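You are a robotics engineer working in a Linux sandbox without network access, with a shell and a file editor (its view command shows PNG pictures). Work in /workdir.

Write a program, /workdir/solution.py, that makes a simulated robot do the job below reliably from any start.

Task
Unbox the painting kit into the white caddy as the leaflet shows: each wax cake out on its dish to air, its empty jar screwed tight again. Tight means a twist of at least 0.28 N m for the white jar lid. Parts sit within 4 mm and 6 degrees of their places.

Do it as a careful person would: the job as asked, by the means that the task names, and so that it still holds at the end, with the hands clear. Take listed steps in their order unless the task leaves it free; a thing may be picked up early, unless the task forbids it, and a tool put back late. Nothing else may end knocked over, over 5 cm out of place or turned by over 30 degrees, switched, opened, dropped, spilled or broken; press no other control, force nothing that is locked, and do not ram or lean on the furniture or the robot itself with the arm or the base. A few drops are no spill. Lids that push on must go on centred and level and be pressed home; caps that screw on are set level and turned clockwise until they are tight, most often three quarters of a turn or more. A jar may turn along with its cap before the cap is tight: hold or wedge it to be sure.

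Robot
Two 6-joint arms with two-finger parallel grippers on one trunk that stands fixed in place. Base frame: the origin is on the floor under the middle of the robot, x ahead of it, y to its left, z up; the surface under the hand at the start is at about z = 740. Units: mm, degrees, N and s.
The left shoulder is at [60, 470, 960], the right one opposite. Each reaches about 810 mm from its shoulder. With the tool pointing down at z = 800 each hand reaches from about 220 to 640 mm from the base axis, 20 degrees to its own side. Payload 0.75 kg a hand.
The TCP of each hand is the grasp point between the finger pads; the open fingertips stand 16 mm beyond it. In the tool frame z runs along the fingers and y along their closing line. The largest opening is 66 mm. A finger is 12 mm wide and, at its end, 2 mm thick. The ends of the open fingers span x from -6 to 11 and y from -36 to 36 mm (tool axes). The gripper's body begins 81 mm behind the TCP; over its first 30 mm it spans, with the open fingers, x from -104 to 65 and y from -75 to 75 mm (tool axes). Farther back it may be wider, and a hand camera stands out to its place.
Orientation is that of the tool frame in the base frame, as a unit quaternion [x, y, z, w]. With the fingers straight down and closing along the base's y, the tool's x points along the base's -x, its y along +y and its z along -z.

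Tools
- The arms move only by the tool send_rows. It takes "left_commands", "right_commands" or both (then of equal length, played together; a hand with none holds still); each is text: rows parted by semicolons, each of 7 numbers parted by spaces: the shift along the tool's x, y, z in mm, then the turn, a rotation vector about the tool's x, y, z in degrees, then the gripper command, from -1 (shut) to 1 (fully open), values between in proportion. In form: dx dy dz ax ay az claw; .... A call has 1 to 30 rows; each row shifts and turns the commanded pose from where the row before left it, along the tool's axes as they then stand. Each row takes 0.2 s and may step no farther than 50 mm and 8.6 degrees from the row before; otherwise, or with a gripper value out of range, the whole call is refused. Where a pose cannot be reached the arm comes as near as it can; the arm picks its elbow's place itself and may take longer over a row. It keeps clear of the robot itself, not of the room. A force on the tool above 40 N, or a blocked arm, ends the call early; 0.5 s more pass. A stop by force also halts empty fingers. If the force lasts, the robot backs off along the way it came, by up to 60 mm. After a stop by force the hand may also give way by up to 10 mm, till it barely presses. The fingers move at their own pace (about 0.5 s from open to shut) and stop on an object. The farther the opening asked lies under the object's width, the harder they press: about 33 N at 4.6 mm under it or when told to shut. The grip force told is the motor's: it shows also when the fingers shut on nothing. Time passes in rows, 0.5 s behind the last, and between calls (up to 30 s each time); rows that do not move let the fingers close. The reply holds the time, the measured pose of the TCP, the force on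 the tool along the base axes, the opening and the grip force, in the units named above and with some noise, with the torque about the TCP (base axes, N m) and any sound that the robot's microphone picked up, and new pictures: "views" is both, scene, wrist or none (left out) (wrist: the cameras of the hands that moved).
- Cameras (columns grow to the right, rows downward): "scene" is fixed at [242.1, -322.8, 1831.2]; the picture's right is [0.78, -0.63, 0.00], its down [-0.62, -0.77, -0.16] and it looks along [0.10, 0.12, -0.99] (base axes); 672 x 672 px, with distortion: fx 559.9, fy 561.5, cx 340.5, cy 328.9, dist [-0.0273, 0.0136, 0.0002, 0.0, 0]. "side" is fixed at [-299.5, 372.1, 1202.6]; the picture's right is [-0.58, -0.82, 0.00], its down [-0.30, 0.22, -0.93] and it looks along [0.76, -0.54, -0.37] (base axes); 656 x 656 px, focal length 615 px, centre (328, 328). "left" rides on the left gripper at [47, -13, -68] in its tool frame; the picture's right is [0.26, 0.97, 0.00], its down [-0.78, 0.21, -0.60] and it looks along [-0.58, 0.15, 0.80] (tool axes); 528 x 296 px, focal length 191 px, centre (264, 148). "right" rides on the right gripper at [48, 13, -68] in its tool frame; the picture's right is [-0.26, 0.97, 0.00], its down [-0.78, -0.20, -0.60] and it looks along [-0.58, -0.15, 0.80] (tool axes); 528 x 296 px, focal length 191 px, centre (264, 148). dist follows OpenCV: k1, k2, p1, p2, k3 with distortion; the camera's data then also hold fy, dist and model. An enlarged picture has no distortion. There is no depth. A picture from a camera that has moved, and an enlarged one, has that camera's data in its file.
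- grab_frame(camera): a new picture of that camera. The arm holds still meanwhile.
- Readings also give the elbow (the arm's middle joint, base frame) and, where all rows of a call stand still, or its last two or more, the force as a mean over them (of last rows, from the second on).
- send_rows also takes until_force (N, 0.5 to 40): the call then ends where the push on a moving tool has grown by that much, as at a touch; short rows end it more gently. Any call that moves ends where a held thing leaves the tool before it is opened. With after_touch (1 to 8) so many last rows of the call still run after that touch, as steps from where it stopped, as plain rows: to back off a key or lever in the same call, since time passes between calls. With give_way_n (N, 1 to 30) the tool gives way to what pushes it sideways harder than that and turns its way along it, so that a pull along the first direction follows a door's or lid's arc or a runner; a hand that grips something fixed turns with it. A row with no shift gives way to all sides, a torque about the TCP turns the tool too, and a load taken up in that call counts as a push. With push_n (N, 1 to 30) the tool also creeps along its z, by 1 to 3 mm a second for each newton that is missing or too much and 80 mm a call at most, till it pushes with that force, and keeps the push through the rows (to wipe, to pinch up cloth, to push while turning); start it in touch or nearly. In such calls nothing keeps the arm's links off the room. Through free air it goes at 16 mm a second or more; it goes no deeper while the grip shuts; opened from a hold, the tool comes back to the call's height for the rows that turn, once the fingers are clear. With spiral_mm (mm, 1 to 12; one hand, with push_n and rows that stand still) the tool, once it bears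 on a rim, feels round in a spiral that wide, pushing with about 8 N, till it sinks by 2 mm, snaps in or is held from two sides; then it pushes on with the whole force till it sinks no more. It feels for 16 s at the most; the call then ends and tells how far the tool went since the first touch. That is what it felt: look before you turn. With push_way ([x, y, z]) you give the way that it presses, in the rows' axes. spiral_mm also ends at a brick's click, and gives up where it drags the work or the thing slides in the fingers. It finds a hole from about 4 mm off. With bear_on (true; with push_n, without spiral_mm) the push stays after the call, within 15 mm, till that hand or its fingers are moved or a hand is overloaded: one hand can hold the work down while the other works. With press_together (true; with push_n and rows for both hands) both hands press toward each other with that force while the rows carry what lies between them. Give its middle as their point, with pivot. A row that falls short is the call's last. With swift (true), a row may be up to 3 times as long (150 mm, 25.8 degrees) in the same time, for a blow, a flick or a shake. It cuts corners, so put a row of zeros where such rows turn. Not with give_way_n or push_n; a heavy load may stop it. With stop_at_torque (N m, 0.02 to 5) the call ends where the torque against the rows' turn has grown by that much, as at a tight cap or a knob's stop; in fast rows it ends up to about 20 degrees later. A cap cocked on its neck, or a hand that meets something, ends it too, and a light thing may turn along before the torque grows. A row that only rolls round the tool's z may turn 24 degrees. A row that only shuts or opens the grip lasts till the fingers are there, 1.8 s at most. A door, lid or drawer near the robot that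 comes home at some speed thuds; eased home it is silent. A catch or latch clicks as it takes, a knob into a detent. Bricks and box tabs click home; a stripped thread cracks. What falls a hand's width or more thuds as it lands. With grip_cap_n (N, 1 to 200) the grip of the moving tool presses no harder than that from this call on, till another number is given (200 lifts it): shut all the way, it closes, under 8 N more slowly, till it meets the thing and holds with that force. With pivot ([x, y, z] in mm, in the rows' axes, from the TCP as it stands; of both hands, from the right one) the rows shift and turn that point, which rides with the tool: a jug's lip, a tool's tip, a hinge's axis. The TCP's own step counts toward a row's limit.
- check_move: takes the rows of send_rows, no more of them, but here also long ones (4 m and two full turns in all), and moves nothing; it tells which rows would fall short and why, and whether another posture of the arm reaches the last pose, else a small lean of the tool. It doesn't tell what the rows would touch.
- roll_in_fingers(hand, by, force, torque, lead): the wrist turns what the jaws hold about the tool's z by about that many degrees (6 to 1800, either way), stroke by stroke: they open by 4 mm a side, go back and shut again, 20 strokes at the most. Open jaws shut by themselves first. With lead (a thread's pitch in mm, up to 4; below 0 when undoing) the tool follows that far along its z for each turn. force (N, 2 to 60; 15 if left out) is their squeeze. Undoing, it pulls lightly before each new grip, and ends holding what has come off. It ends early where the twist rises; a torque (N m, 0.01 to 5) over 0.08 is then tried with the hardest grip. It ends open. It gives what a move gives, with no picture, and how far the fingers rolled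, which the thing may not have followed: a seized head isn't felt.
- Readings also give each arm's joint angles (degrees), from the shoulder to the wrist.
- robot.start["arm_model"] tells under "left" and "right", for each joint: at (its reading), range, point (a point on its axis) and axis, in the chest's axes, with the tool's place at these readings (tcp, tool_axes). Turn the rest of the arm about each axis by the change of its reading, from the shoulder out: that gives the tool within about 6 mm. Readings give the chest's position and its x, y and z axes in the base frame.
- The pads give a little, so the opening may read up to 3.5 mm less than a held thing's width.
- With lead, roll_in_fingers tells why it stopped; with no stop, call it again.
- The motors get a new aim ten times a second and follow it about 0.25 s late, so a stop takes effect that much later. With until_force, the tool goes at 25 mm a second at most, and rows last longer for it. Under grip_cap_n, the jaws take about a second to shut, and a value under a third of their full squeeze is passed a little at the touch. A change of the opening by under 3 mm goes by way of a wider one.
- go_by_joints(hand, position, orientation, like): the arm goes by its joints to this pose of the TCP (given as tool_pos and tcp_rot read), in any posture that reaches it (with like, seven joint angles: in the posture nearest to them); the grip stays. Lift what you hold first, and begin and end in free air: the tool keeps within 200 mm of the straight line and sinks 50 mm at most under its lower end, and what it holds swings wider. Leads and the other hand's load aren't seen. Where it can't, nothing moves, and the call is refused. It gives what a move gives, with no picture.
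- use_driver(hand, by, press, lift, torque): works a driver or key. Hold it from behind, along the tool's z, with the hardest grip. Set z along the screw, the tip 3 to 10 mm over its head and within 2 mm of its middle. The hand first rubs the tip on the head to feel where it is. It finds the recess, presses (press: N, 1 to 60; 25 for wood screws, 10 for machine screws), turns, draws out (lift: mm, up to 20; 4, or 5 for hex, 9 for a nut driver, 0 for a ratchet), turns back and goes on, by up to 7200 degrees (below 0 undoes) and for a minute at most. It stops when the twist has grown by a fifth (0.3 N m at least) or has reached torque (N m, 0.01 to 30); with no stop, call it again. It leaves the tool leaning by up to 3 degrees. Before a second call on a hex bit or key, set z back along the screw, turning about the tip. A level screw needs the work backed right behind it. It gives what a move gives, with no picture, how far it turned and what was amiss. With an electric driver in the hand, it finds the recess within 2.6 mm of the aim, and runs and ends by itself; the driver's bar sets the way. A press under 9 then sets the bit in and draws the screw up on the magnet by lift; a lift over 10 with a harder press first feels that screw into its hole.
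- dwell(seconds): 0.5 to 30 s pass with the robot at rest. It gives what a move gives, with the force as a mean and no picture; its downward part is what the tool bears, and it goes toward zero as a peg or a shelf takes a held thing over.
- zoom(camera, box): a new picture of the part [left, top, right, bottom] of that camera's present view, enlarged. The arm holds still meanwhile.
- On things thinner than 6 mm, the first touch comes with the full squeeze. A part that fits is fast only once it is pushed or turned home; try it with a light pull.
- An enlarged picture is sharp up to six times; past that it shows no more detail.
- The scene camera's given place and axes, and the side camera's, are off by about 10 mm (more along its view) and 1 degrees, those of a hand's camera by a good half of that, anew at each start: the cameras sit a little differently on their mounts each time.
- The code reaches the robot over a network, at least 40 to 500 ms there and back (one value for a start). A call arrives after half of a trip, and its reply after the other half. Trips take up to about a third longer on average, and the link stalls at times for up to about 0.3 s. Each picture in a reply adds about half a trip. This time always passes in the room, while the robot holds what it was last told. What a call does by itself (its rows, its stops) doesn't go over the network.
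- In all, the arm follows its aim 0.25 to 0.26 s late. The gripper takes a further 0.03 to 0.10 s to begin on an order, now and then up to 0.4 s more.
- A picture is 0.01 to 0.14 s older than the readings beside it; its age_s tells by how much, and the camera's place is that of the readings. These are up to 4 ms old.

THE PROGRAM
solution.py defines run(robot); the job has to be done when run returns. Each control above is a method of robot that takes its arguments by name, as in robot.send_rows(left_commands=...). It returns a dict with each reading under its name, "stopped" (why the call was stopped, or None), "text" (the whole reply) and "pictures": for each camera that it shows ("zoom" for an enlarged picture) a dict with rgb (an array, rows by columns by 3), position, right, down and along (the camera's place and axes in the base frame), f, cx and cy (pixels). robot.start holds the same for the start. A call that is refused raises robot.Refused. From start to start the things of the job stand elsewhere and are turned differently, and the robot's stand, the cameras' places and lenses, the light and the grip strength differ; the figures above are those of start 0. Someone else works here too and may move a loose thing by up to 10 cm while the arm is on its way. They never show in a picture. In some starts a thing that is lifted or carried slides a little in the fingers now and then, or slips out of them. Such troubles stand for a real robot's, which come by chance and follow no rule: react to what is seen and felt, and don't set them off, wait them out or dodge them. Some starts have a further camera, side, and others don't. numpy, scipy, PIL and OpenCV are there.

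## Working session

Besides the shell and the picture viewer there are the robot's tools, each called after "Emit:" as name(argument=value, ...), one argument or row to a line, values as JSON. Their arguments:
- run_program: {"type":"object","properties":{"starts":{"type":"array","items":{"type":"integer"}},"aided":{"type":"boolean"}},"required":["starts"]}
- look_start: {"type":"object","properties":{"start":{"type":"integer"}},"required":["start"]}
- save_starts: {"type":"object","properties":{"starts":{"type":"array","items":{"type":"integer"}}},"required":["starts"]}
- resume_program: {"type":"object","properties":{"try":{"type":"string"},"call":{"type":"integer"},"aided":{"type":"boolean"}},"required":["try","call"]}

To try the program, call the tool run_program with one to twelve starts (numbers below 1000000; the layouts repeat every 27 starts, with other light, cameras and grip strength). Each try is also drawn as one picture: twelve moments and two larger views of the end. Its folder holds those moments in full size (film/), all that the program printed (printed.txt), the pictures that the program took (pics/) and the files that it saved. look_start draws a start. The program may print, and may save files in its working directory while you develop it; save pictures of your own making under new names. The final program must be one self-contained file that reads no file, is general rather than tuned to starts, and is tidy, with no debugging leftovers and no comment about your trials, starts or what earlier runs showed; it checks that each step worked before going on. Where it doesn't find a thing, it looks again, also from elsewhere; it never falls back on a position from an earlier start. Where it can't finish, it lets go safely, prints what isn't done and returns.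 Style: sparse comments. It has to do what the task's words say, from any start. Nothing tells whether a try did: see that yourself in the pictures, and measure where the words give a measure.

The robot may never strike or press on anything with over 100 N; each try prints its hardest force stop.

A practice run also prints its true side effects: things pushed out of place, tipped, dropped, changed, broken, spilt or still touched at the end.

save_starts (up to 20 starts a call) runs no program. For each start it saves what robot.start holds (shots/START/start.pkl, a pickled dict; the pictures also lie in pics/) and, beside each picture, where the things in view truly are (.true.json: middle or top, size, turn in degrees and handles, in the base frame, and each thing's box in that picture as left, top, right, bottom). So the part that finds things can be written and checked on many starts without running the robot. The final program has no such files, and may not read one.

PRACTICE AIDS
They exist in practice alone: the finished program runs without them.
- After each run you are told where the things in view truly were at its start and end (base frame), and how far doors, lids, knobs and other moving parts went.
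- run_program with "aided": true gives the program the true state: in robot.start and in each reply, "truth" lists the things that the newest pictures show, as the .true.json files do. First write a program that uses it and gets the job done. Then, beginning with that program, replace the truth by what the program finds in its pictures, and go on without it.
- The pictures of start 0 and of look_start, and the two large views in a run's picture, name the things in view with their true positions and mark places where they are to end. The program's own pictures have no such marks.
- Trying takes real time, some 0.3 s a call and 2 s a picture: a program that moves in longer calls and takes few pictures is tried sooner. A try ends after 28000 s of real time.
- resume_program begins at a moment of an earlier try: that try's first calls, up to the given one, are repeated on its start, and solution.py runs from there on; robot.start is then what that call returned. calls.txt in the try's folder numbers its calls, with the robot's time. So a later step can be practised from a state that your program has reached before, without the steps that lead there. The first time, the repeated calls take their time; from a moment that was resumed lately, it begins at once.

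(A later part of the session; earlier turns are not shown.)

```bash
cd /workdir; cat src/e_arm.py
```

```text
# ---------------------------------------------------------------- one arm: where it truly is, and how to move it

BASE, OFFSET, GIVE, STRETCH, PAD, MOUNT, LOCAL = (slice(a, b) for a, b in zip((0, 6, 12, 18, 20, 23, 29), (6, 12, 18, 20, 23, 29, 35)))
LOCAL_SPREAD = vec(0.7, 0.7, 0.7, 0.2, 0.2, 0.3)
MODEL_SPREAD = np.r_[14, 14, 3, 0.3, 0.3, 1.2, 1, 1, 1, 3, 2, 2, 0.01, 0.15, 0.3, 0.6, 0.8, 0.01, 0.7, 0.7, 0.6, 0.6, 0.6,
                     7, 7, 7, 0.6, 0.6, 0.6, LOCAL_SPREAD]
OPEN = 66.0
LEARNING = vec(0.5, 0.5, 0.3, 0.4, 0.3, 0.4)
LEAST_MOVE = vec(0.03, 0.12, 0.1, 0.08, 0.06, 0.15)
REVERSAL = vec(1.5, 3.5, 2.5)
TOUCH = 3.5


class Arm:
    """The readings come from the motors; a Kalman filter fed by the hand's camera turns them into true poses."""

    def __init__(self, rig, name):
        self.rig, self.name, self.side = rig, name, SIDE[name]
        self.x, self.P = np.zeros(len(MODEL_SPREAD)), np.diag(MODEL_SPREAD ** 2)
        self.q, self.opening, self.cap = None, OPEN, None
        self.read(rig.robot.start)
        self.aim, self.way = self.q.copy(), np.zeros(6)
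        self.lead = np.array([[-0.17, -1.8, -0.5, -0.15, -0.3, -0.15], [0.17, -0.4, -0.1, 0.15, 0.0, 0.15]])
        self.mount = self.told.inv() * View(rig.robot.start["pictures"][name]).told
        self.known, self.gain = False, 1.0
        self.load, self.hold, self.held_width, self.origin = None, None, 0.0, None

    def read(self, reply):
        key = self.name + "_"
        if key + "tool_pos" not in reply:
            return
        self.told = Pose(reply[key + "tool_pos"], Rotation.from_quat(reply[key + "tcp_rot"]).as_matrix())
        self.width, self.force = reply[key + "gripper_width"], np.array(reply[key + "ft_force"])
        self.torque = np.array(reply[key + "ft_torque"])
        q = np.delete(np.array(reply[key + "joint angles"], float), 2)
        J = jacobian(self.side, q)
        q = q + np.linalg.solve(J.T @ J + 0.5 * np.eye(6), J.T @ self.told.minus(chain(self.side, q)[0]))
        if self.q is not None:
            keep = np.exp(-norm(J @ (q - self.q) * vec(1, 1, 1, 3, 3, 3)) / 150 - 0.002)
            self.x[LOCAL] *= keep
            self.P[LOCAL] *= keep
            self.P[:, LOCAL] *= keep
            self.P[LOCAL, LOCAL] += np.diag(LOCAL_SPREAD ** 2) * (1 - keep ** 2)
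        self.q = q

    def true_pose(self, q, x=None):
        x = self.x if x is None else x
        tool = chain(self.side, q + x[OFFSET] + x[GIVE] * gravity_torques(self.side, q), x[STRETCH])[0] * Pose(x[PAD])
        pivot = Pose(shoulder(self.side))
        return (self.rig.from_base * pivot.nudged(x[BASE]) * pivot.inv() * tool).nudged(x[LOCAL])

    def camera_pose(self, x=None):
        x = self.x if x is None else x
        return self.true_pose(self.q, x) * self.mount.nudged(x[MOUNT])

    @property
    def pose(self):
        return self.true_pose(self.q)

    def joints_for(self, pose, near=None, exact=True):
        """Joint readings at which the tool truly has this pose, or None."""
        pivot = Pose(shoulder(self.side))
        to_arm = (self.rig.from_base * pivot.nudged(self.x[BASE]) * pivot.inv()).inv()
        q = inverse(self.side, to_arm * pose * Pose(-self.x[PAD]), None if near is None else near + self.x[OFFSET])
        if q is None:
            return None
        q = q - self.x[OFFSET]
        for _ in range(2 * exact):
            J = jacobian(self.side, q + self.x[OFFSET])
            miss = pose.minus(self.true_pose(q))
            q = q + np.linalg.solve(J.T @ J + 0.002 * np.eye(6), J.T @ np.r_[to_arm.R @ miss[:3], to_arm.R @ miss[3:]])
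        return q

    # -- seeing

    def picture(self, box=None):
        if box is None:
            pic = self.rig.call("grab_frame", camera=self.name)["pictures"][self.name]
        else:
            pic = self.rig.call("zoom", camera=self.name, box=[int(round(b)) for b in box])["pictures"]["zoom"]
        return self.place_view(View(pic, self.gain))

    def place_view(self, view):
        view.pose, view.tool, view.shade, view.caddy = self.camera_pose(), self.pose, 1.0, self.rig.site.poses["caddy"]
        view.hidden = finger_mask(view, view.tool, self.width)
        return view

    def camera_slopes(self):
        now = self.camera_pose()
        return np.stack([self.camera_pose(self.x + 0.01 * d).minus(now) / 0.01 for d in np.eye(len(self.x))], 1)

    def absorb(self, H, change, cov):
        """Updates the filter, given the change and the remaining covariance of the quantity H x."""
        before = H @ self.P @ H.T
        gain = self.P @ H.T @ np.linalg.inv(before)
        self.x = self.x + gain @ change
        self.P = self.P - gain @ (before - cov) @ gain.T
        return gain

    def fix(self, view):
        """Corrects the hand's pose by the fixed things in a fresh view; tells whether that worked."""
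        H = self.camera_slopes()
        spread = H @ self.P @ H.T
        site, fit = self.rig.site, None
        if self.known:
            doubt = np.sqrt(np.trace(spread[3:, 3:])) / 57 + np.sqrt(np.trace(spread[:3, :3])) / 120
            first = float(np.clip(1.5 * doubt * view.f, 3, 12))
            fit = site.fit_camera(view, spread, (first, 0.6 * first + 0.8, 2.5, 2))
        if fit is None or fit.share < 0.55:
            wide = site.search_camera(view, spread + np.diag(vec(3, 3, 3, 1, 1, 1) ** 2), 3.0 if self.known else 10.0)
            if wide and wide.share > 0.6 and wide.count > 150:
                fit = site.fit_camera(view, spread, (2.5, 2), wide.x)
        good = fit is not None and fit.share >= 0.55 and fit.count >= (25 if self.known else 150)
        if good:
            seen = view.pose.nudged(fit.x)
            gain = self.absorb(H, fit.x, fit.cov)
            self.x = self.x + gain @ seen.minus(self.camera_pose())
            self.known = True
        self.place_view(view)
        return good

    def look(self, box=None):
        view = self.picture(box)
        view.fixed = self.fix(view)
        return view

    def learn_mount(self, views):
        """Finds the camera's place on the hand from the fingertips; views are (view, opening)."""
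        mount = self.mount
        grid = np.arange(-19.5, 19.6, 1.5)
        shifts = np.stack(np.meshgrid(grid, grid, grid), -1).reshape(-1, 3)
        score = np.zeros(len(shifts))
        for view, width in views:
            view.hidden[:] = 0
            e = finger_edges(width, np.zeros(3), 12)[::3]
            light = cv2.GaussianBlur(np.clip(view.img.mean(2), 45, 110), (0, 0), 2)
            n, uv = image_normals(view, e, mount)[2], view.project(e.p[None] - shifts[:, None], mount)
            score += (view.sample(uv + 5 * n, light) - view.sample(uv - 5 * n, light)).sum(1)
        x = np.r_[shifts[score.argmax()], 0, 0, 0]
        spread = self.P[MOUNT, MOUNT]
        for length, reaches in ((12, (12, 8, 6, 4)), (26, (6, 4, 3, 2, 2))):
            edges = [finger_edges(width, mount.p + x[:3], length) for _, width in views]
            fit = fit_edges(lambda x: [(v, e, mount.nudged(x), True) for (v, _), e in zip(views, edges)], x, spread, reaches,
                            self.x[MOUNT], noise=2.0)
            x = fit.x
        if fit.share > 0.55:
            self.absorb(np.eye(len(self.x))[MOUNT], x - self.x[MOUNT], fit.cov)
        return fit.share > 0.55

    # -- moving

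    def rows(self, aims):
        """Rows that take the commanded pose through these joint angles."""
        rows, before = [], chain(self.side, self.aim)[0]
        for aim in aims:
            after = chain(self.side, aim)[0]
            step = before.inv() * after
            rows.append(" ".join("%.4f" % v for v in (*step.p, *rotvec(step.R), self.opening / 33 - 1)))
            before, self.aim = after, aim
        return {self.name + "_commands": ";".join(rows)}

    def leads(self, q):
        """How far a command must run ahead of each joint to turn it backward or forward."""
        return self.lead * vec(1, max(gravity_torques(self.side, q)[1], 2.0) / 7.5, 1, 1, 1, 1)

    def aims_along(self, path):
        """Commands for a path of joint angles, and the way that each joint turns last."""
        aims, before, lead, way = [], self.q, self.aim - self.q, np.zeros(6)
        for q in path:
            moves = np.abs(q - before) > 0.9 * LEAST_MOVE
            way = np.where(moves, np.sign(q - before), way)
            low, high = self.leads(q)
            lead = np.where(way > 0, high, np.where(way < 0, low, np.clip(lead, 0.8 * low + 0.2 * high, 0.2 * low + 0.8 * high)))
            aim, last = np.clip(q + lead, Q_LOW + 0.5, Q_HIGH - 0.5), aims[-1] if aims else self.aim
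            step = chain(self.side, aim)[0].minus(chain(self.side, last)[0])
            count = int(max(norm(step[:3]) / 46, norm(step[3:]) / 8.0)) + 1
            aims += [last + (aim - last) * (k + 1) / count for k in range(count)]
            before = np.where(moves, q, before)
        return aims, way

    def learn_leads(self, goal, way):
        for j in np.flatnonzero(way):
            self.lead[int(way[j] > 0), j] += LEARNING[j] * np.clip(goal[j] - self.q[j], -0.8, 0.8)
        self.lead = np.clip(self.lead, -3.5, 1.5)
        middle = self.lead.mean(0)
        self.lead = np.array([np.minimum(self.lead[0], middle), np.maximum(self.lead[1], middle)])

    def jump(self, q):
        """Goes to joint angles in one call, if the robot finds a way; unlike rows, this sets the wrist's branch."""
        aim, self.way = np.clip(q + self.leads(q).mean(0), Q_LOW + 0.5, Q_HIGH - 0.5), np.zeros(6)
        pose = chain(self.side, aim)[0]
        try:
            reply = self.rig.call("go_by_joints", hand=self.name, position=pose.p.tolist(), like=np.insert(aim, 2, 0).tolist(),
                                  orientation=Rotation.from_matrix(pose.R).as_quat().tolist())
        except self.rig.robot.Refused:
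            return False
        self.aim = self.q.copy() if reply["stopped"] else aim
        return not reply["stopped"]

    def anchor(self):
        """Sets the commanded pose to where the arm stands, after the robot has changed it by itself."""
        if not self.jump(self.q):
            self.aim = self.q.copy()

    def follow(self, path, free=True, **options):
        return self.rig.follow({self: path}, free, **options)

    def line(self, target, step=12.0, turn=4.0, start=None):
        """Joint angles along a straight line to a true pose."""
        q = self.q if start is None else start
        start = self.true_pose(q)
        gap = target.minus(start)
        path = []
        for share in eased(max(norm(gap[:3]) / step, norm(gap[3:]) / turn)):
            q = self.joints_for(start.toward(target, share), q)
            if q is None or (q < Q_LOW).any() or (q > Q_HIGH).any():
                raise Trouble("the %s arm cannot reach that far" % self.name)
            path.append(q)
        return path

    def move(self, target, step=12.0, **options):
        return self.follow(self.line(target, step), **options)

    def slopes(self, point):
        now = self.pose * Pose(point)
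        return np.stack([(self.true_pose(self.q + 0.01 * d) * Pose(point)).minus(now) / 0.01 for d in np.eye(6)], 1)

    def creep(self, point, step, spread):
        """One short row that nudges a point of the tool; the big joints are reversed only where that is worth their play."""
        weights = 1 / np.repeat(spread, (2, 1, 3))
        A, b = np.vstack([self.slopes(point) * weights[:, None], 0.3 * np.eye(6)]), np.r_[step * weights, np.zeros(6)]
        options = []
        for way in itertools.product((1, -1, 0), repeat=3):
            way = np.array(way)
            if (way != 0)[self.way[:3] != 0].all():
                fit = lsq_linear(A, b, (np.r_[np.where(way < 0, -9, -1e-6), -9, -9, -9], np.r_[np.where(way > 0, 9, 1e-6), 9, 9, 9]), "bvls")
                options.append((2 * fit.cost + REVERSAL @ (np.abs(way - self.way[:3]) / 2), len(options), fit.x, way))
        dq, way = min(options)[2:]
        way = np.r_[way, np.where(np.abs(dq[3:]) > 0.2, np.sign(dq[3:]), self.way[3:])]
        low, high = self.leads(self.q)
        taut = self.q + (low + high) / 2 + 0.375 * way * (high - low)
        aim, self.way = np.where((way != self.way) & (way * (taut - self.aim) > 0), taut, self.aim) + dq, way
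        return self.rig.send(self.rows([aim]), [self])

    def miss(self, target, point):
        return (target * Pose(point)).minus(self.pose * Pose(point))

    def settle(self, target, within=(0.6, 2.5, 1.0), point=(0, 0, 0), tries=6):
        """Trims the pose till a point of the tool is within tolerances sideways, in height and in angle."""
        for attempt in range(tries + 1):
            miss = self.miss(target, point)
            error = max(norm(miss[:2]) / within[0], abs(miss[2]) / within[1], norm(miss[3:]) / within[2])
            if error < 1 or attempt == tries:
                return error
            if norm(miss[:3]) > 6:
                self.move(target, 5)
            else:
                self.creep(point, 0.9 * miss, 0.6 * np.array(within))

    def ease_in(self, target, point, depth, play):
        """Lowers a point of the tool to a target that lies so deep in a hollow; tells whether it got there.

        It goes in short steps and steers all the while, so that a part that bears lightly on the rim slides in.
        """
        before, waits, stalls = NEVER, 0, 0
        for _ in range(45):
            miss, push = self.miss(target, point), self.force[2]
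            left, inside = -miss[2], -miss[2] < depth - 2.5
            held = push > TOUCH and before - left < 0.4
            stalls = stalls + held if before - left < 1 else 0
            if left < 0.9 or (held and left < min(3.0, depth / 2.5)):
                return True
            if stalls > (6 if inside else 3) or (held and push > (11 if inside else 7)):
                return False
            drop = 1.0 if held else min(left, 7.0 if inside else max(2.0, left - depth - 3))
            if depth - 0.5 < left < depth + 3.5 and norm(miss[:2]) > play and waits < 4:
                drop, waits = 0.2, waits + 1
            before = left
            if not self.creep(point, np.r_[np.clip(0.8 * miss[:2], -2.5, 2.5), -drop, 0.4 * miss[3:]], (0.4, 0.6 + drop / 8, 0.6)):
                return False
        return False

    def feel_in(self, way):
        """Lets the robot feel round for a hollow that lies this way."""
        tool_way = (self.pose.R.T @ way).round(4).tolist()
        self.rig.call("send_rows", **self.rows([self.aim]), push_n=3, spiral_mm=4, push_way=tool_way)
        self.anchor()

    def grip(self, opening, force=None):
        options = {} if force in (None, self.cap) else {"grip_cap_n": force}
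        self.opening, self.cap = float(np.clip(opening, 0, OPEN)), force or self.cap
        return self.rig.call("send_rows", **self.rows([self.aim]), **options)


def eased(steps):
    """Shares of a way of so many steps that starts and ends gently."""
    count = int(np.ceil(steps))
    if count < 2:
        return [1.0]
    t = (np.arange(count + 2) + 1.0) / (count + 2)
    return 0.35 * t + 0.65 * (3 - 2 * t) * t * t


class Rig:
    """The robot, its two arms, and the way from the base frame to the work frame."""

    def __init__(self, robot):
        self.robot, self.from_base, self.site, self.arms = robot, Pose(), Site(), {}
        self.arms = {name: Arm(self, name) for name in SIDE}

    def call(self, control, **arguments):
        reply = getattr(self.robot, control)(**arguments)
        for arm in self.arms.values():
            arm.read(reply)
        return reply

    def send(self, rows, arms, **options):
        reply = self.call("send_rows", **rows, **options)
        if reply["stopped"] or "out of reach" in reply["text"]:
            for arm in arms:
                arm.anchor()
            return False
        return True

    def follow(self, paths, free=True, **options):
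        """Moves arms through their paths of joint angles; tells whether they went all the way."""
        plans = {arm: arm.aims_along(path) for arm, path in paths.items()}
        count = max(len(aims) for aims, _ in plans.values())
        count += count > 6 and free
        for k in range(0, count, 30):
            rows = {}
            for arm, (aims, _) in plans.items():
                rows.update(arm.rows((aims + aims[-1:] * count)[k:min(k + 30, count)]))
            if not self.send(rows, paths, **options):
                return False
        for arm, (_, way) in plans.items():
            arm.way = np.where(way, way, arm.way)
            if free:
                arm.learn_leads(paths[arm][-1], way)
        return True
```

```bash
cd /workdir; cat src/h_detect.py src/f_overhead.py; cat exp/dbg.py exp/full.py
```

```text
# ---------------------------------------------------------------- finding the parts in a picture

ZONE = np.mgrid[-225:226:2.5, -480:481:2.5, BOARD:BOARD + 1].reshape(3, -1).T


def without_spin(thing, R, cov):
    if not thing.period:
        keep = np.eye(3) - np.outer(R[:, 2], R[:, 2])
        cov[3:, 3:] = keep @ cov[3:, 3:] @ keep + 1e-3 * np.eye(3)
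    return cov


def spread_of(thing, R, shift, height, lean, turn):
    """Covariance of a nudge of a part's pose."""
    return without_spin(thing, R, np.diag(vec(shift, shift, height, lean, lean, turn) ** 2))


def over_ring(view, colour, points):
    """Which points are seen against one of the caddy's rings of this colour."""
    eye, points = view.caddy.inv()(view.pose.p), view.caddy.inv()(points)
    over = np.zeros(len(points), bool)
    for centre, radius in [(p, r) for c, p, r in RINGS if c == colour]:
        behind = eye + (points - eye) * ((centre[2] - eye[2]) / np.minimum(points[:, 2:] - eye[2], -1e-3))
        over |= np.abs(np.linalg.norm(behind - centre, axis=1) - radius - 2.6) < 2.0 + 1.5 / view.scale(view.caddy(centre))
    return over


class Sighting:
    """A part's pose as fitted to a view, from a start and a prior; quality is near 1 for a perfect match."""

    def __init__(self, thing, view, around, start, cov, reach, level=False, prior=None):
        prior = prior or start
        scale = view.scale(start.p)
        first = float(np.clip(reach * scale, 3, 16))
        pose, around = start, around.near(start.p, thing.half + 110)
        for reaches in ((first, 0.7 * first + 0.6, 0.4 * first + 1), (0.25 * first + 1.5, 2)):
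            e = thing.outline(pose.inv()(view.pose.p))
            sight = ~around.hides(pose(e.p), view.pose.p, 1.2) & ~over_ring(view, thing.colour, pose(e.p))
            fit = fit_edges(lambda x: [(view, e.moved(prior.nudged(x)), None, sight)], pose.minus(prior), cov, reaches, np.zeros(6))
            pose = prior.nudged(fit.x)
        core = pose(thing.core)
        uv = view.project(core)
        shown = view.open_at(uv) & ~around.hides(core, view.pose.p, 1.2)
        self.tint = view.sample(uv, view.tint(thing))[shown].mean() if shown.any() else 0.0
        self.shown = fit.seen.mean()
        weight = np.where(fit.tags == ROUGH, 0.35, 1.0)
        self.share = weight @ fit.found / (weight @ (0.1 + 0.9 * fit.seen) + 1.5)
        self.quality = self.share * min(0.2 + 1.3 * self.tint, 1.0)
        self.evidence = weight @ (1.3 * fit.found - 0.3 * fit.seen)
        self.pose, self.cov, self.level = pose, fit.cov, level


class Finder:
    """Looks for parts in one view, round a point of interest."""

    def __init__(self, view, site, point):
        self.view, self.around, self.floors = view, site.solids(), site.solids()
        self.rack, known_edges = RACK_TOP.moved(site.poses["right carton"]), site.edges(view)
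        blur = max(1.2 * view.scale(point), 1.0)
        level = np.log(cv2.GaussianBlur(view.img, (0, 0), blur) + 10)
        self.slopes = [cv2.Sobel(level, -1, dx, 1 - dx) * np.float32(blur * 0.31) for dx in (1, 0)]
        self.mask = (view.hidden > 0.5).astype(np.uint8)
        for a, b in zip(*(view.project(known_edges.p + s * known_edges.t).round().astype(int).tolist() for s in (-3.5, 3.5))):
            cv2.line(self.mask, a, b, 1, int(2 * blur) + 1)
        self.sharp = np.sqrt(sum((s ** 2).sum(2) for s in self.slopes)) > 0.14

    def add(self, thing):
        """Takes a part as found, so that its outline is not mistaken for another."""
        body = thing.body()
        self.around = self.around + body
        if isinstance(thing, Tray):
            self.floors, body = self.floors + body[:int(thing.level)], body[1:]
        for k in range(len(body.half)):
            hull = cv2.convexHull(self.view.project(body[k:k + 1].skin(8)).round().clip(-5000, 5000).astype(np.int32))
            cv2.fillConvexPoly(self.mask, hull, 1)
            cv2.polylines(self.mask, [hull], True, 1, 5)

    def resting(self, thing, xy, R):
        points = np.c_[np.atleast_2d(xy)[:, :2], np.zeros(len(np.atleast_2d(xy)))]
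        points[:, 2] = (self.floors + self.rack[:int(thing.half > 50)]).top(points, 4) + thing.depth(R)
        return points

    def candidates(self, thing, places, count):
        """The resting poses at these places whose outlines match best."""
        view, found = self.view, []
        tint = np.where(view.hidden > 0.5, np.float32(0.45), view.tint(thing))
        size = int(40 * view.scale(places.mean(0))) + 1
        busy = cv2.blur((self.sharp & (self.mask == 0)).astype(np.float32), (size, size))
        near = cv2.dilate(tint * (1 - self.mask), np.ones((size // 2 + 1,) * 2))
        uv = view.project(self.resting(thing, places, next(thing.stances())[0]))
        places = places[view.inside(uv) & (view.sample(uv, near) > 0.7) & (view.sample(uv, busy) > 0.05)]
        cells = places[:, :2] // (0.1 * (view.pose.p[2] - BOARD) + 15)
        for cell in np.unique(cells, axis=0):
            floor = self.resting(thing, places[(cells == cell).all(1)], np.eye(3)) - Z * thing.half
            for R, level in thing.stances():
                points = floor + Z * thing.depth(R)
                colour = view.sample(view.project(points[:, None] + thing.core @ R.T), tint).mean(1)
                points, colour = points[colour > 0.45], colour[colour > 0.45]
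                if len(points):
                    score = self.outline_match(thing, points, R) * np.minimum(colour + 0.2, 1)
                    found += [(score[k], Pose(points[k], R), level) for k in np.argsort(-score)[:2] if score[k] > 0.2]
        best = []
        for _, pose, level in sorted(found, key=lambda f: -f[0]):
            rivals = [b for b, _ in best if norm(b.p - pose.p) < 25]
            if len(rivals) < 3 and all(angle(b.R[:, 2], pose.R[:, 2]) > 15 or norm(b.p - pose.p) > 8 for b in rivals):
                best.append((pose, level))
                if len(best) == count:
                    break
        return best

    def outline_match(self, thing, points, R):
        view, middle = self.view, Pose(points.mean(0), R)
        e = thing.outline(middle.inv()(view.pose.p))[::2]
        _, t, n = image_normals(view, e.moved(middle))
        uv = view.project(points[:, None] + e.p @ R.T)
        gx, gy = (view.sample(uv, s) for s in self.slopes)
        step, sideways = (gx * d[:, :1] + gy * d[:, 1:] for d in (n, t))
        size = np.linalg.norm(e.step, axis=1)
        strength = np.where(size > 0, (step * unit(e.step)).sum(2), np.linalg.norm(step, axis=2)) - 0.7 * np.linalg.norm(sideways, axis=2)
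        match = np.clip(strength / np.maximum(0.45 * size, 0.2), 0, 1)
        return np.where(view.sample(uv, self.mask) > 0, 0.25, match).mean(1)

    def sight(self, thing, pose, level, reach=4.0):
        """The best fit near a resting pose: level if that will do, else leaning."""
        view, around = self.view, self.around
        first = Sighting(thing, view, around, pose, spread_of(thing, pose.R, 6, 0.3, 0.3, 10), reach, level)
        if level and not 0.2 < first.quality < 0.8:
            return first
        starts = [first.pose] + [first.pose.nudged(np.r_[0, 0, 4, 17 * flat(a)]) for a in range(0, 360, 60) if level and thing.leans[0] == 0]
        loose = max((Sighting(thing, view, around, s, spread_of(thing, s.R, 8, 5, 12, 12), reach) for s in starts), key=lambda s: s.quality)
        loose.quality -= 0.1
        return self.seat(thing, loose) if not level or loose.quality > first.quality + 0.05 else first

    def seat(self, thing, sighting):
        """Slides a leaning part along the line of sight till it rests on something."""
        ray, skin = unit(sighting.pose.p - self.view.pose.p), sighting.pose(thing.solids.skin(6))
        around, slides = self.around.near(sighting.pose.p, thing.half + 60), np.arange(-12, 12.1, 0.5)
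        doubt = np.sqrt(ray @ sighting.cov[:3, :3] @ ray)
        gaps = vec(*[around.distance(skin + s * ray).min() for s in slides])
        sighting.pose = sighting.pose.shifted(ray * slides[((slides / doubt) ** 2 + np.minimum((gaps / 1.5) ** 2, 9)).argmin()])
        return sighting

    def is_propped(self, thing, pose):
        """Whether a leaning part touches something on the side that would fall."""
        skin = pose(thing.solids.skin(4))
        low = unit((skin[skin[:, 2].argmin()] - pose.p) * (1, 1, 0))
        return self.around.distance(skin[(skin - pose.p) @ low < 2]).min(initial=NEVER) < 2.0

    def find(self, thing, places, count=4):
        """Sightings of a part at distinct places, the best first."""
        best, found, skin = [], [self.sight(thing, *c) for c in self.candidates(thing, places, count)], thing.solids.skin(4)
        for s in found:
            s.quality -= min(0.8 * (self.around.distance(s.pose(skin)) < -1.1).mean(), 0.25)
        for s in sorted(found, key=lambda s: -s.quality):
            if all(norm(s.pose.p - b.pose.p) > 25 for b in best):
                best.append(s)
        return best

    def search(self, thing):
        """As find, over the whole table; long parts are first looked for on their rack."""
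        found = self.find(thing, ZONE[self.rack.top(ZONE) > 0], 6) if thing.half > 50 else []
        return found if found and found[0].quality > 0.6 else self.find(thing, ZONE, 10)


# ---------------------------------------------------------------- the camera over the table

FIELD = vec(330, 580)


class Overhead:
    def __init__(self, rig):
        self.rig, self.gain = rig, 1.0
        self.to_work = Pose()

    def picture(self, box=None):
        if box is None:
            view = View(self.rig.call("grab_frame", camera="scene")["pictures"]["scene"], self.gain)
        else:
            view = View(self.rig.call("zoom", camera="scene", box=[int(b) for b in box])["pictures"]["zoom"], self.gain)
        view.pose = self.to_work * view.told
        return view

    def close_up(self, point, reach):
        whole = self.picture()
        size = 2 * reach * whole.scale(point)
        corner = np.clip(whole.project(point) - size / 2, 0, whole.size - size)
        return self.picture(np.r_[corner, corner + size])

    def locate(self):
        """Finds the work frame; tells whether that worked."""
        view = self.picture()
        view.pose = find_layout(view)[0].inv() * view.told
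        fit = self.rig.site.fit_camera(view, vec(25, 25, 25, 1.5, 1.5, 1.5), (6, 5, 4, 3, 2, 2))
        if fit is None or fit.share < 0.5:
            return False
        view.pose = view.pose.nudged(fit.x)
        self.to_work = view.pose * view.told.inv()
        self.gain = self.rig.site.colour_gain([view])
        return True

    def base_frame(self):
        """The base frame's pose in the work frame, as far as this camera's data tell it."""
        told = View(self.rig.robot.start["pictures"]["scene"]).told.p
        turn = about_z(heading(self.to_work.R[:, 0]))
        return Pose((self.to_work(told) - turn @ told) * (1, 1, 0), turn)

    def mosaic(self, low=(-215, -470), high=(215, 470), tile=400.0, density=1.8):
        """One view straight down from the camera's place, sharp between the corners low and high."""
        whole = self.picture()
        grid = np.mgrid[low[0]:high[0]:20j, low[1]:high[1]:40j, DECK:DECK + 1].reshape(3, -1).T
        uv = whole.project(grid)
        uv = uv[whole.inside(uv)]
        first, span = uv.min(0) - 4, np.ptp(uv, axis=0) + 8
        counts = np.ceil(span / (tile * whole.scale(grid.mean(0))))
        size = (span / counts).max() + 8
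        tiles = []
        for cell in np.unique((uv - first) // (span / counts), axis=0):
            corner = np.clip(first + (cell + 0.5) * span / counts - size / 2, 0, whole.size - size)
            tiles.append(self.picture(np.r_[corner, corner + size]))
        return stitch(whole, tiles, density)

    def refine(self, view):
        """Trims the camera's pose by the caddy and the board."""
        site, base = self.rig.site, view.pose
        e = site.edges(view)
        fit = fit_edges(lambda x: [(view, e, base.nudged(x), True)], np.zeros(6), vec(15, 15, 15, 1, 1, 1), (5, 3, 2, 2))
        view.pose = base.nudged(fit.x)
        self.to_work = view.pose * base.inv() * self.to_work
        return fit


def intrinsics(view):
    return np.array([[view.f, 0, view.c[0]], [0, view.f, view.c[1]], [0, 0, 1]])


def stitch(whole, tiles, density):
    """Blends enlarged parts into the whole view, turned straight down."""
    eye, (rows, columns) = whole.pose.p, (2 * FIELD * density).astype(int).tolist()
    view = View({"rgb": np.zeros((rows, columns, 3), np.uint8), "position": eye, "right": -Y, "down": -X, "along": -Z,
                 "f": (eye[2] - DECK) * density, "cx": (FIELD[1] - eye[1]) * density, "cy": (FIELD[0] - eye[0]) * density})

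    def warp(img, part, onto, flags=cv2.INTER_LINEAR):
        H = intrinsics(part) @ part.pose.R.T @ onto.pose.R @ np.linalg.inv(intrinsics(onto))
        return cv2.warpPerspective(img, H, onto.size.astype(int).tolist(), flags=cv2.WARP_INVERSE_MAP | flags)

    total = np.full((rows, columns), 1e-9, np.float32)
    for part in [whole] + tiles:
        inner = np.pad(np.ones(part.size[::-1].astype(int) - 6, np.uint8), 3)
        weight = cv2.distanceTransform(inner, cv2.DIST_C, 3) ** 3 * np.float32(1e-8 if part is whole else 1)
        exposure = cv2.blur(warp(whole.img, whole, part) + 5, (151, 151)) / cv2.blur(part.img + 5, (151, 151))
        weight = warp(weight, part, view)
        view.img += warp(part.img * exposure, part, view, cv2.INTER_CUBIC).clip(0) * weight[..., None]
        total += weight
    view.img /= total[..., None]
    view.hidden = (total < 1e-7).astype(np.float32)
    return view

import pickle, time, traceback
np.set_printoptions(suppress=True,linewidth=200,precision=2)
LOG=[]; KEEP={}; OUT=open('out.txt','w'); T0=time.time(); G={}
def say(*a): print(*a,file=OUT,flush=True)
_call=Rig.call
def call(self,control,**k):
    r=_call(self,control,**k)
    LOG.append(dict(c=control,k=k,r=dict(r),aim={n:a.aim.copy() for n,a in self.arms.items()},q={n:a.q.copy() for n,a in self.arms.items()},pose={n:(a.pose.p,a.pose.R) for n,a in self.arms.items()}))
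    if control=='zoom' and k['camera']=='scene': LOG[-1]['r'].pop('pictures')
    if 'time' in r: self.time=r['time']
    if r.get('truth'): self.truth=r['truth']
    if control in ('send_rows','go_by_joints','roll_in_fingers') and extra(r): say('   !',len(LOG),control,extra(r))
    return r
Rig.call=call; Rig.time=0; Rig.truth=None
KNOWN=('stops so far','time','left_','right_','chest','left joints','right joints','taken')
def extra(r): return [t for t in r['text'].split('\n') if t.strip() and not t.startswith(KNOWN)]
def st(a,tag):
    say(tag,'t',a.rig.time,'p',a.pose.p,'lead',a.aim-a.q,'F',a.force,a.torque,'w',a.width)
def save():
    pickle.dump(LOG,open('log.pkl','wb')); pickle.dump(KEEP,open('keep.pkl','wb')); say('real',time.time()-T0)
def hook(cls,name):
    def deco(f):
        old=getattr(cls,name)
        setattr(cls,name,lambda self,*a,**k: f(old,self,*a,**k))
    return deco
def true_of(rig,thing,pose):
    if not rig.truth or 'C' not in G: return None
    key={'jar':'wax jar','lilac tray':'tray','wax cake':'cake'}.get(thing.noun,thing.noun)
    c=[t for t in rig.truth if key in t['name'] and 'lid' not in t['name'] and (not thing.colour or thing.colour in t['name'])]
    if not c: return None
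    t=min(c,key=lambda t:norm(np.array(t['centre'])-G['C']-pose.p))
    return np.array(t['centre'])-G['C']+pose.R[:,2]*1.5*(thing.noun=='jar'),t['tilt'],t['yaw']
def vs(rig,thing,pose):
    t=true_of(rig,thing,pose); s=f"{pose.p} tilt {angle(pose.R[:,2],Z):.1f}"
    return s if t is None else s+f" err {pose.p-t[0]} true tilt {t[1]} yaw {t[2]}"
def pp(p): return p and (p.p,p.R)
@hook(Arm,'look')
def _(old,self,*a,**k):
    b=self.pose; v=old(self,*a,**k); LOG[-1].update(cam=pp(v.pose),tool=pp(v.tool),width=self.width,fixed=v.fixed,gain=self.gain,arm=self.name)
    if 'job' in G: LOG[-1].update(things=[(pp(t.pose),t.level) for t in G['job'].stock.things],site={n:pp(p) for n,p in self.rig.site.poses.items()},hold=pp(self.hold),load=self.load and G['job'].stock.things.index(self.load))
    say('  look',len(LOG),self.name,'' if v.fixed else 'NOT FIXED',self.pose.minus(b),'F',self.force); return v
@hook(Arm,'settle')
def _(old,self,target,*a,**k):
    n=len(LOG); m=target.minus(self.pose); e=old(self,target,*a,**k); say('  settle',m[:3],'->',target.minus(self.pose),round(e,1),'in',len(LOG)-n,'F',self.force); return e
@hook(Arm,'grip')
def _(old,self,*a,**k):
    r=old(self,*a,**k); say('  grip',len(LOG),a,self.width,r[self.name+'_grip_force'],'F',self.force); return r
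@hook(Inventory,'survey')
def _(old,self):
    m=self.overhead.mosaic
    def mosaic(*a,**k):
        v=m(*a,**k); G['v']=v; return v
    self.overhead.mosaic=mosaic; old(self); del self.overhead.mosaic; v=G['v']
    n=len([k for k in KEEP if k.startswith('survey')])
    KEEP[f'survey{n}']=dict(img=cv2.imencode('.jpg',np.clip(v.img,0,255).astype(np.uint8),[1,97])[1],hidden=np.packbits(v.hidden>0),f=v.f,c=v.c,pose=pp(v.pose),things=[(pp(t.pose),t.level) for t in self.things],foreign=self.planner.foreign,truth=self.rig.truth,call=len(LOG))
    if 'C' not in G:
        c=self.overhead.base_frame().inv().p; G['C']=np.round((c-[20,-5,0])/50)*50*[1,1,0]+[20,-5,0]
    say('SURVEY',len(LOG),'t',self.rig.time,'C',G['C'],[(n,p.p) for n,p in self.rig.site.poses.items() if p is not FIXTURES[n][0]])
    for t in self.things: say('    ',t.name,t.pose and vs(self.rig,t,t.pose),'placed'*t.placed)
@hook(Inventory,'seek')
def _(old,self,thing,view,reach):
    s=old(self,thing,view,reach); LOG[-1].setdefault('sights',[]).append((self.things.index(thing),pp(s.pose)))
    say('  seek',thing.name,f'q {s.quality:.2f} shown {s.shown:.2f} tint {s.tint:.2f}',vs(self.rig,thing,s.pose),'' if s.level else 'LEANS'); return s
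@hook(Handler,'check_hold')
def _(old,self,arm,*a):
    h=arm.hold; v=old(self,arm,*a); s=self.last_hold; LOG[-1].setdefault('sights',[]).append((self.stock.things.index(arm.load),pp(s.pose)))
    say('  hold',f'q {s.quality:.2f} shown {s.shown:.2f}','d',arm.hold.minus(h),'w',arm.width,vs(self.rig,arm.load,arm.pose*arm.hold)); return v
def ttilt(T): return f"{angle(T.R[:,2],-Z)*np.sign(T.R[2,0]):.0f}"
@hook(Handler,'transfer')
def _(old,self,m):
    say('TRANSFER',len(LOG),'t',self.rig.time,'real',int(time.time()-T0),m.thing.name,m.arm.name,ttilt(m.pick.tool),ttilt(m.drop.tool),m.thing.pose.p,'->',m.goal.p,'final'*m.final,f'{m.pick.cost:.0f}+{m.drop.cost:.0f}','q',m.pick.q.round(),m.drop.q.round())
    old(self,m); say('  =>','placed' if m.thing.placed else 'down',misplacement(m.thing,m.thing.pose,m.goal))
@hook(Arm,'ease_in')
def _(old,self,target,point,*a):
    n=len(LOG); r=old(self,target,point,*a)
    say('  ease',r,a,' '.join('(%.1f %.1f %.1f F%.0f)'%(*(Pose(*e['pose'][self.name])(point)-target(point)),e['r'].get(self.name+'_ft_force',[0,0,0])[2]) for e in LOG[n-1:]))
    return r
@hook(Handler,'report')
def _(old,self,t): say('TROUBLE',len(LOG),type(t).__name__,t)
@hook(Job,'__init__')
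def _(old,self,robot): old(self,robot); G['job']=self
def guarded(f):
    def run(robot):
        try: f(robot)
        except BaseException: say('CRASH',traceback.format_exc()[-600:]); print('CRASH')
        finally: save()
    return run
@hook(Screwing,'strain')
def _(old,self):
    n=len(LOG); r=old(self); k=self.turner.name; h=self.holder.name; z=self.turner.told.R[:,2]
    say('  strain',r,'w',self.turner.width,[(round(e['q'][k][5].item(),1),round(-(np.array(e['r'][k+'_ft_torque'])@z).item(),2),round((np.array(e['r'][h+'_ft_torque'])@z).item(),2)) for e in LOG[n-1:] if k+'_ft_torque' in e['r'] and h+'_ft_torque' in e['r']]); return r
@hook(Screwing,'roll')
def _(old,self,*a,**k):
    r=old(self,*a,**k); say('  roll',len(LOG),np.round(a[:2],1),r,'q5',self.turner.q[5].round(1),'tw',round(self.twist(),2),'w',self.turner.width,'rel',((self.holder.pose*self.holder.hold).inv()*self.turner.pose)(AXIS_POINT),'F',self.turner.force); return r
@hook(Screwing,'gap')
def _(old,self):
    r=old(self); say('  gap',len(LOG),round(r,1),self.turner.force,self.holder.force); return r
@hook(Screwing,'cake_inside')
def _(old,self,view):
    self.view=view; r=old(self,view); uv=self.view.project((self.holder.pose*self.holder.hold)(np.mgrid[-9:10:3,-9:10:3,-8:-7].reshape(3,-1).T))
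    say('  inside',r and r.name,[round(float(self.view.sample(uv,self.view.tint(t)).mean()),2) for t in self.stock.things[:2]],self.view.sample(uv).mean(0),'q',self.holder.q.round(),self.turner.q.round()); return r

@hook(Screwing,'engage')
def _(old,self,seat):
    n=len(LOG); old(self,seat); k=self.turner.name; h=self.holder.name
    say('  engage',' '.join('(%.1f %.1f %.1f)'%tuple(((Pose(*e['pose'][h])*seat).inv()*Pose(*e['pose'][k]))(AXIS_POINT+Z*12)-AXIS_POINT-Z*12) for e in LOG[n-1:]))
@hook(Arm,'feel_in')
def _(old,self,way):
    t=self.rig.time; b=self.pose; old(self,way); say('  FELT',round(self.rig.time-t),self.pose.minus(b),self.force)
_run=run
@guarded
def run(robot):
    _run(robot)
    job=G['job']; say('END',job.rig.time,len(LOG),[t.name for t in job.stock.things if not t.placed])
```

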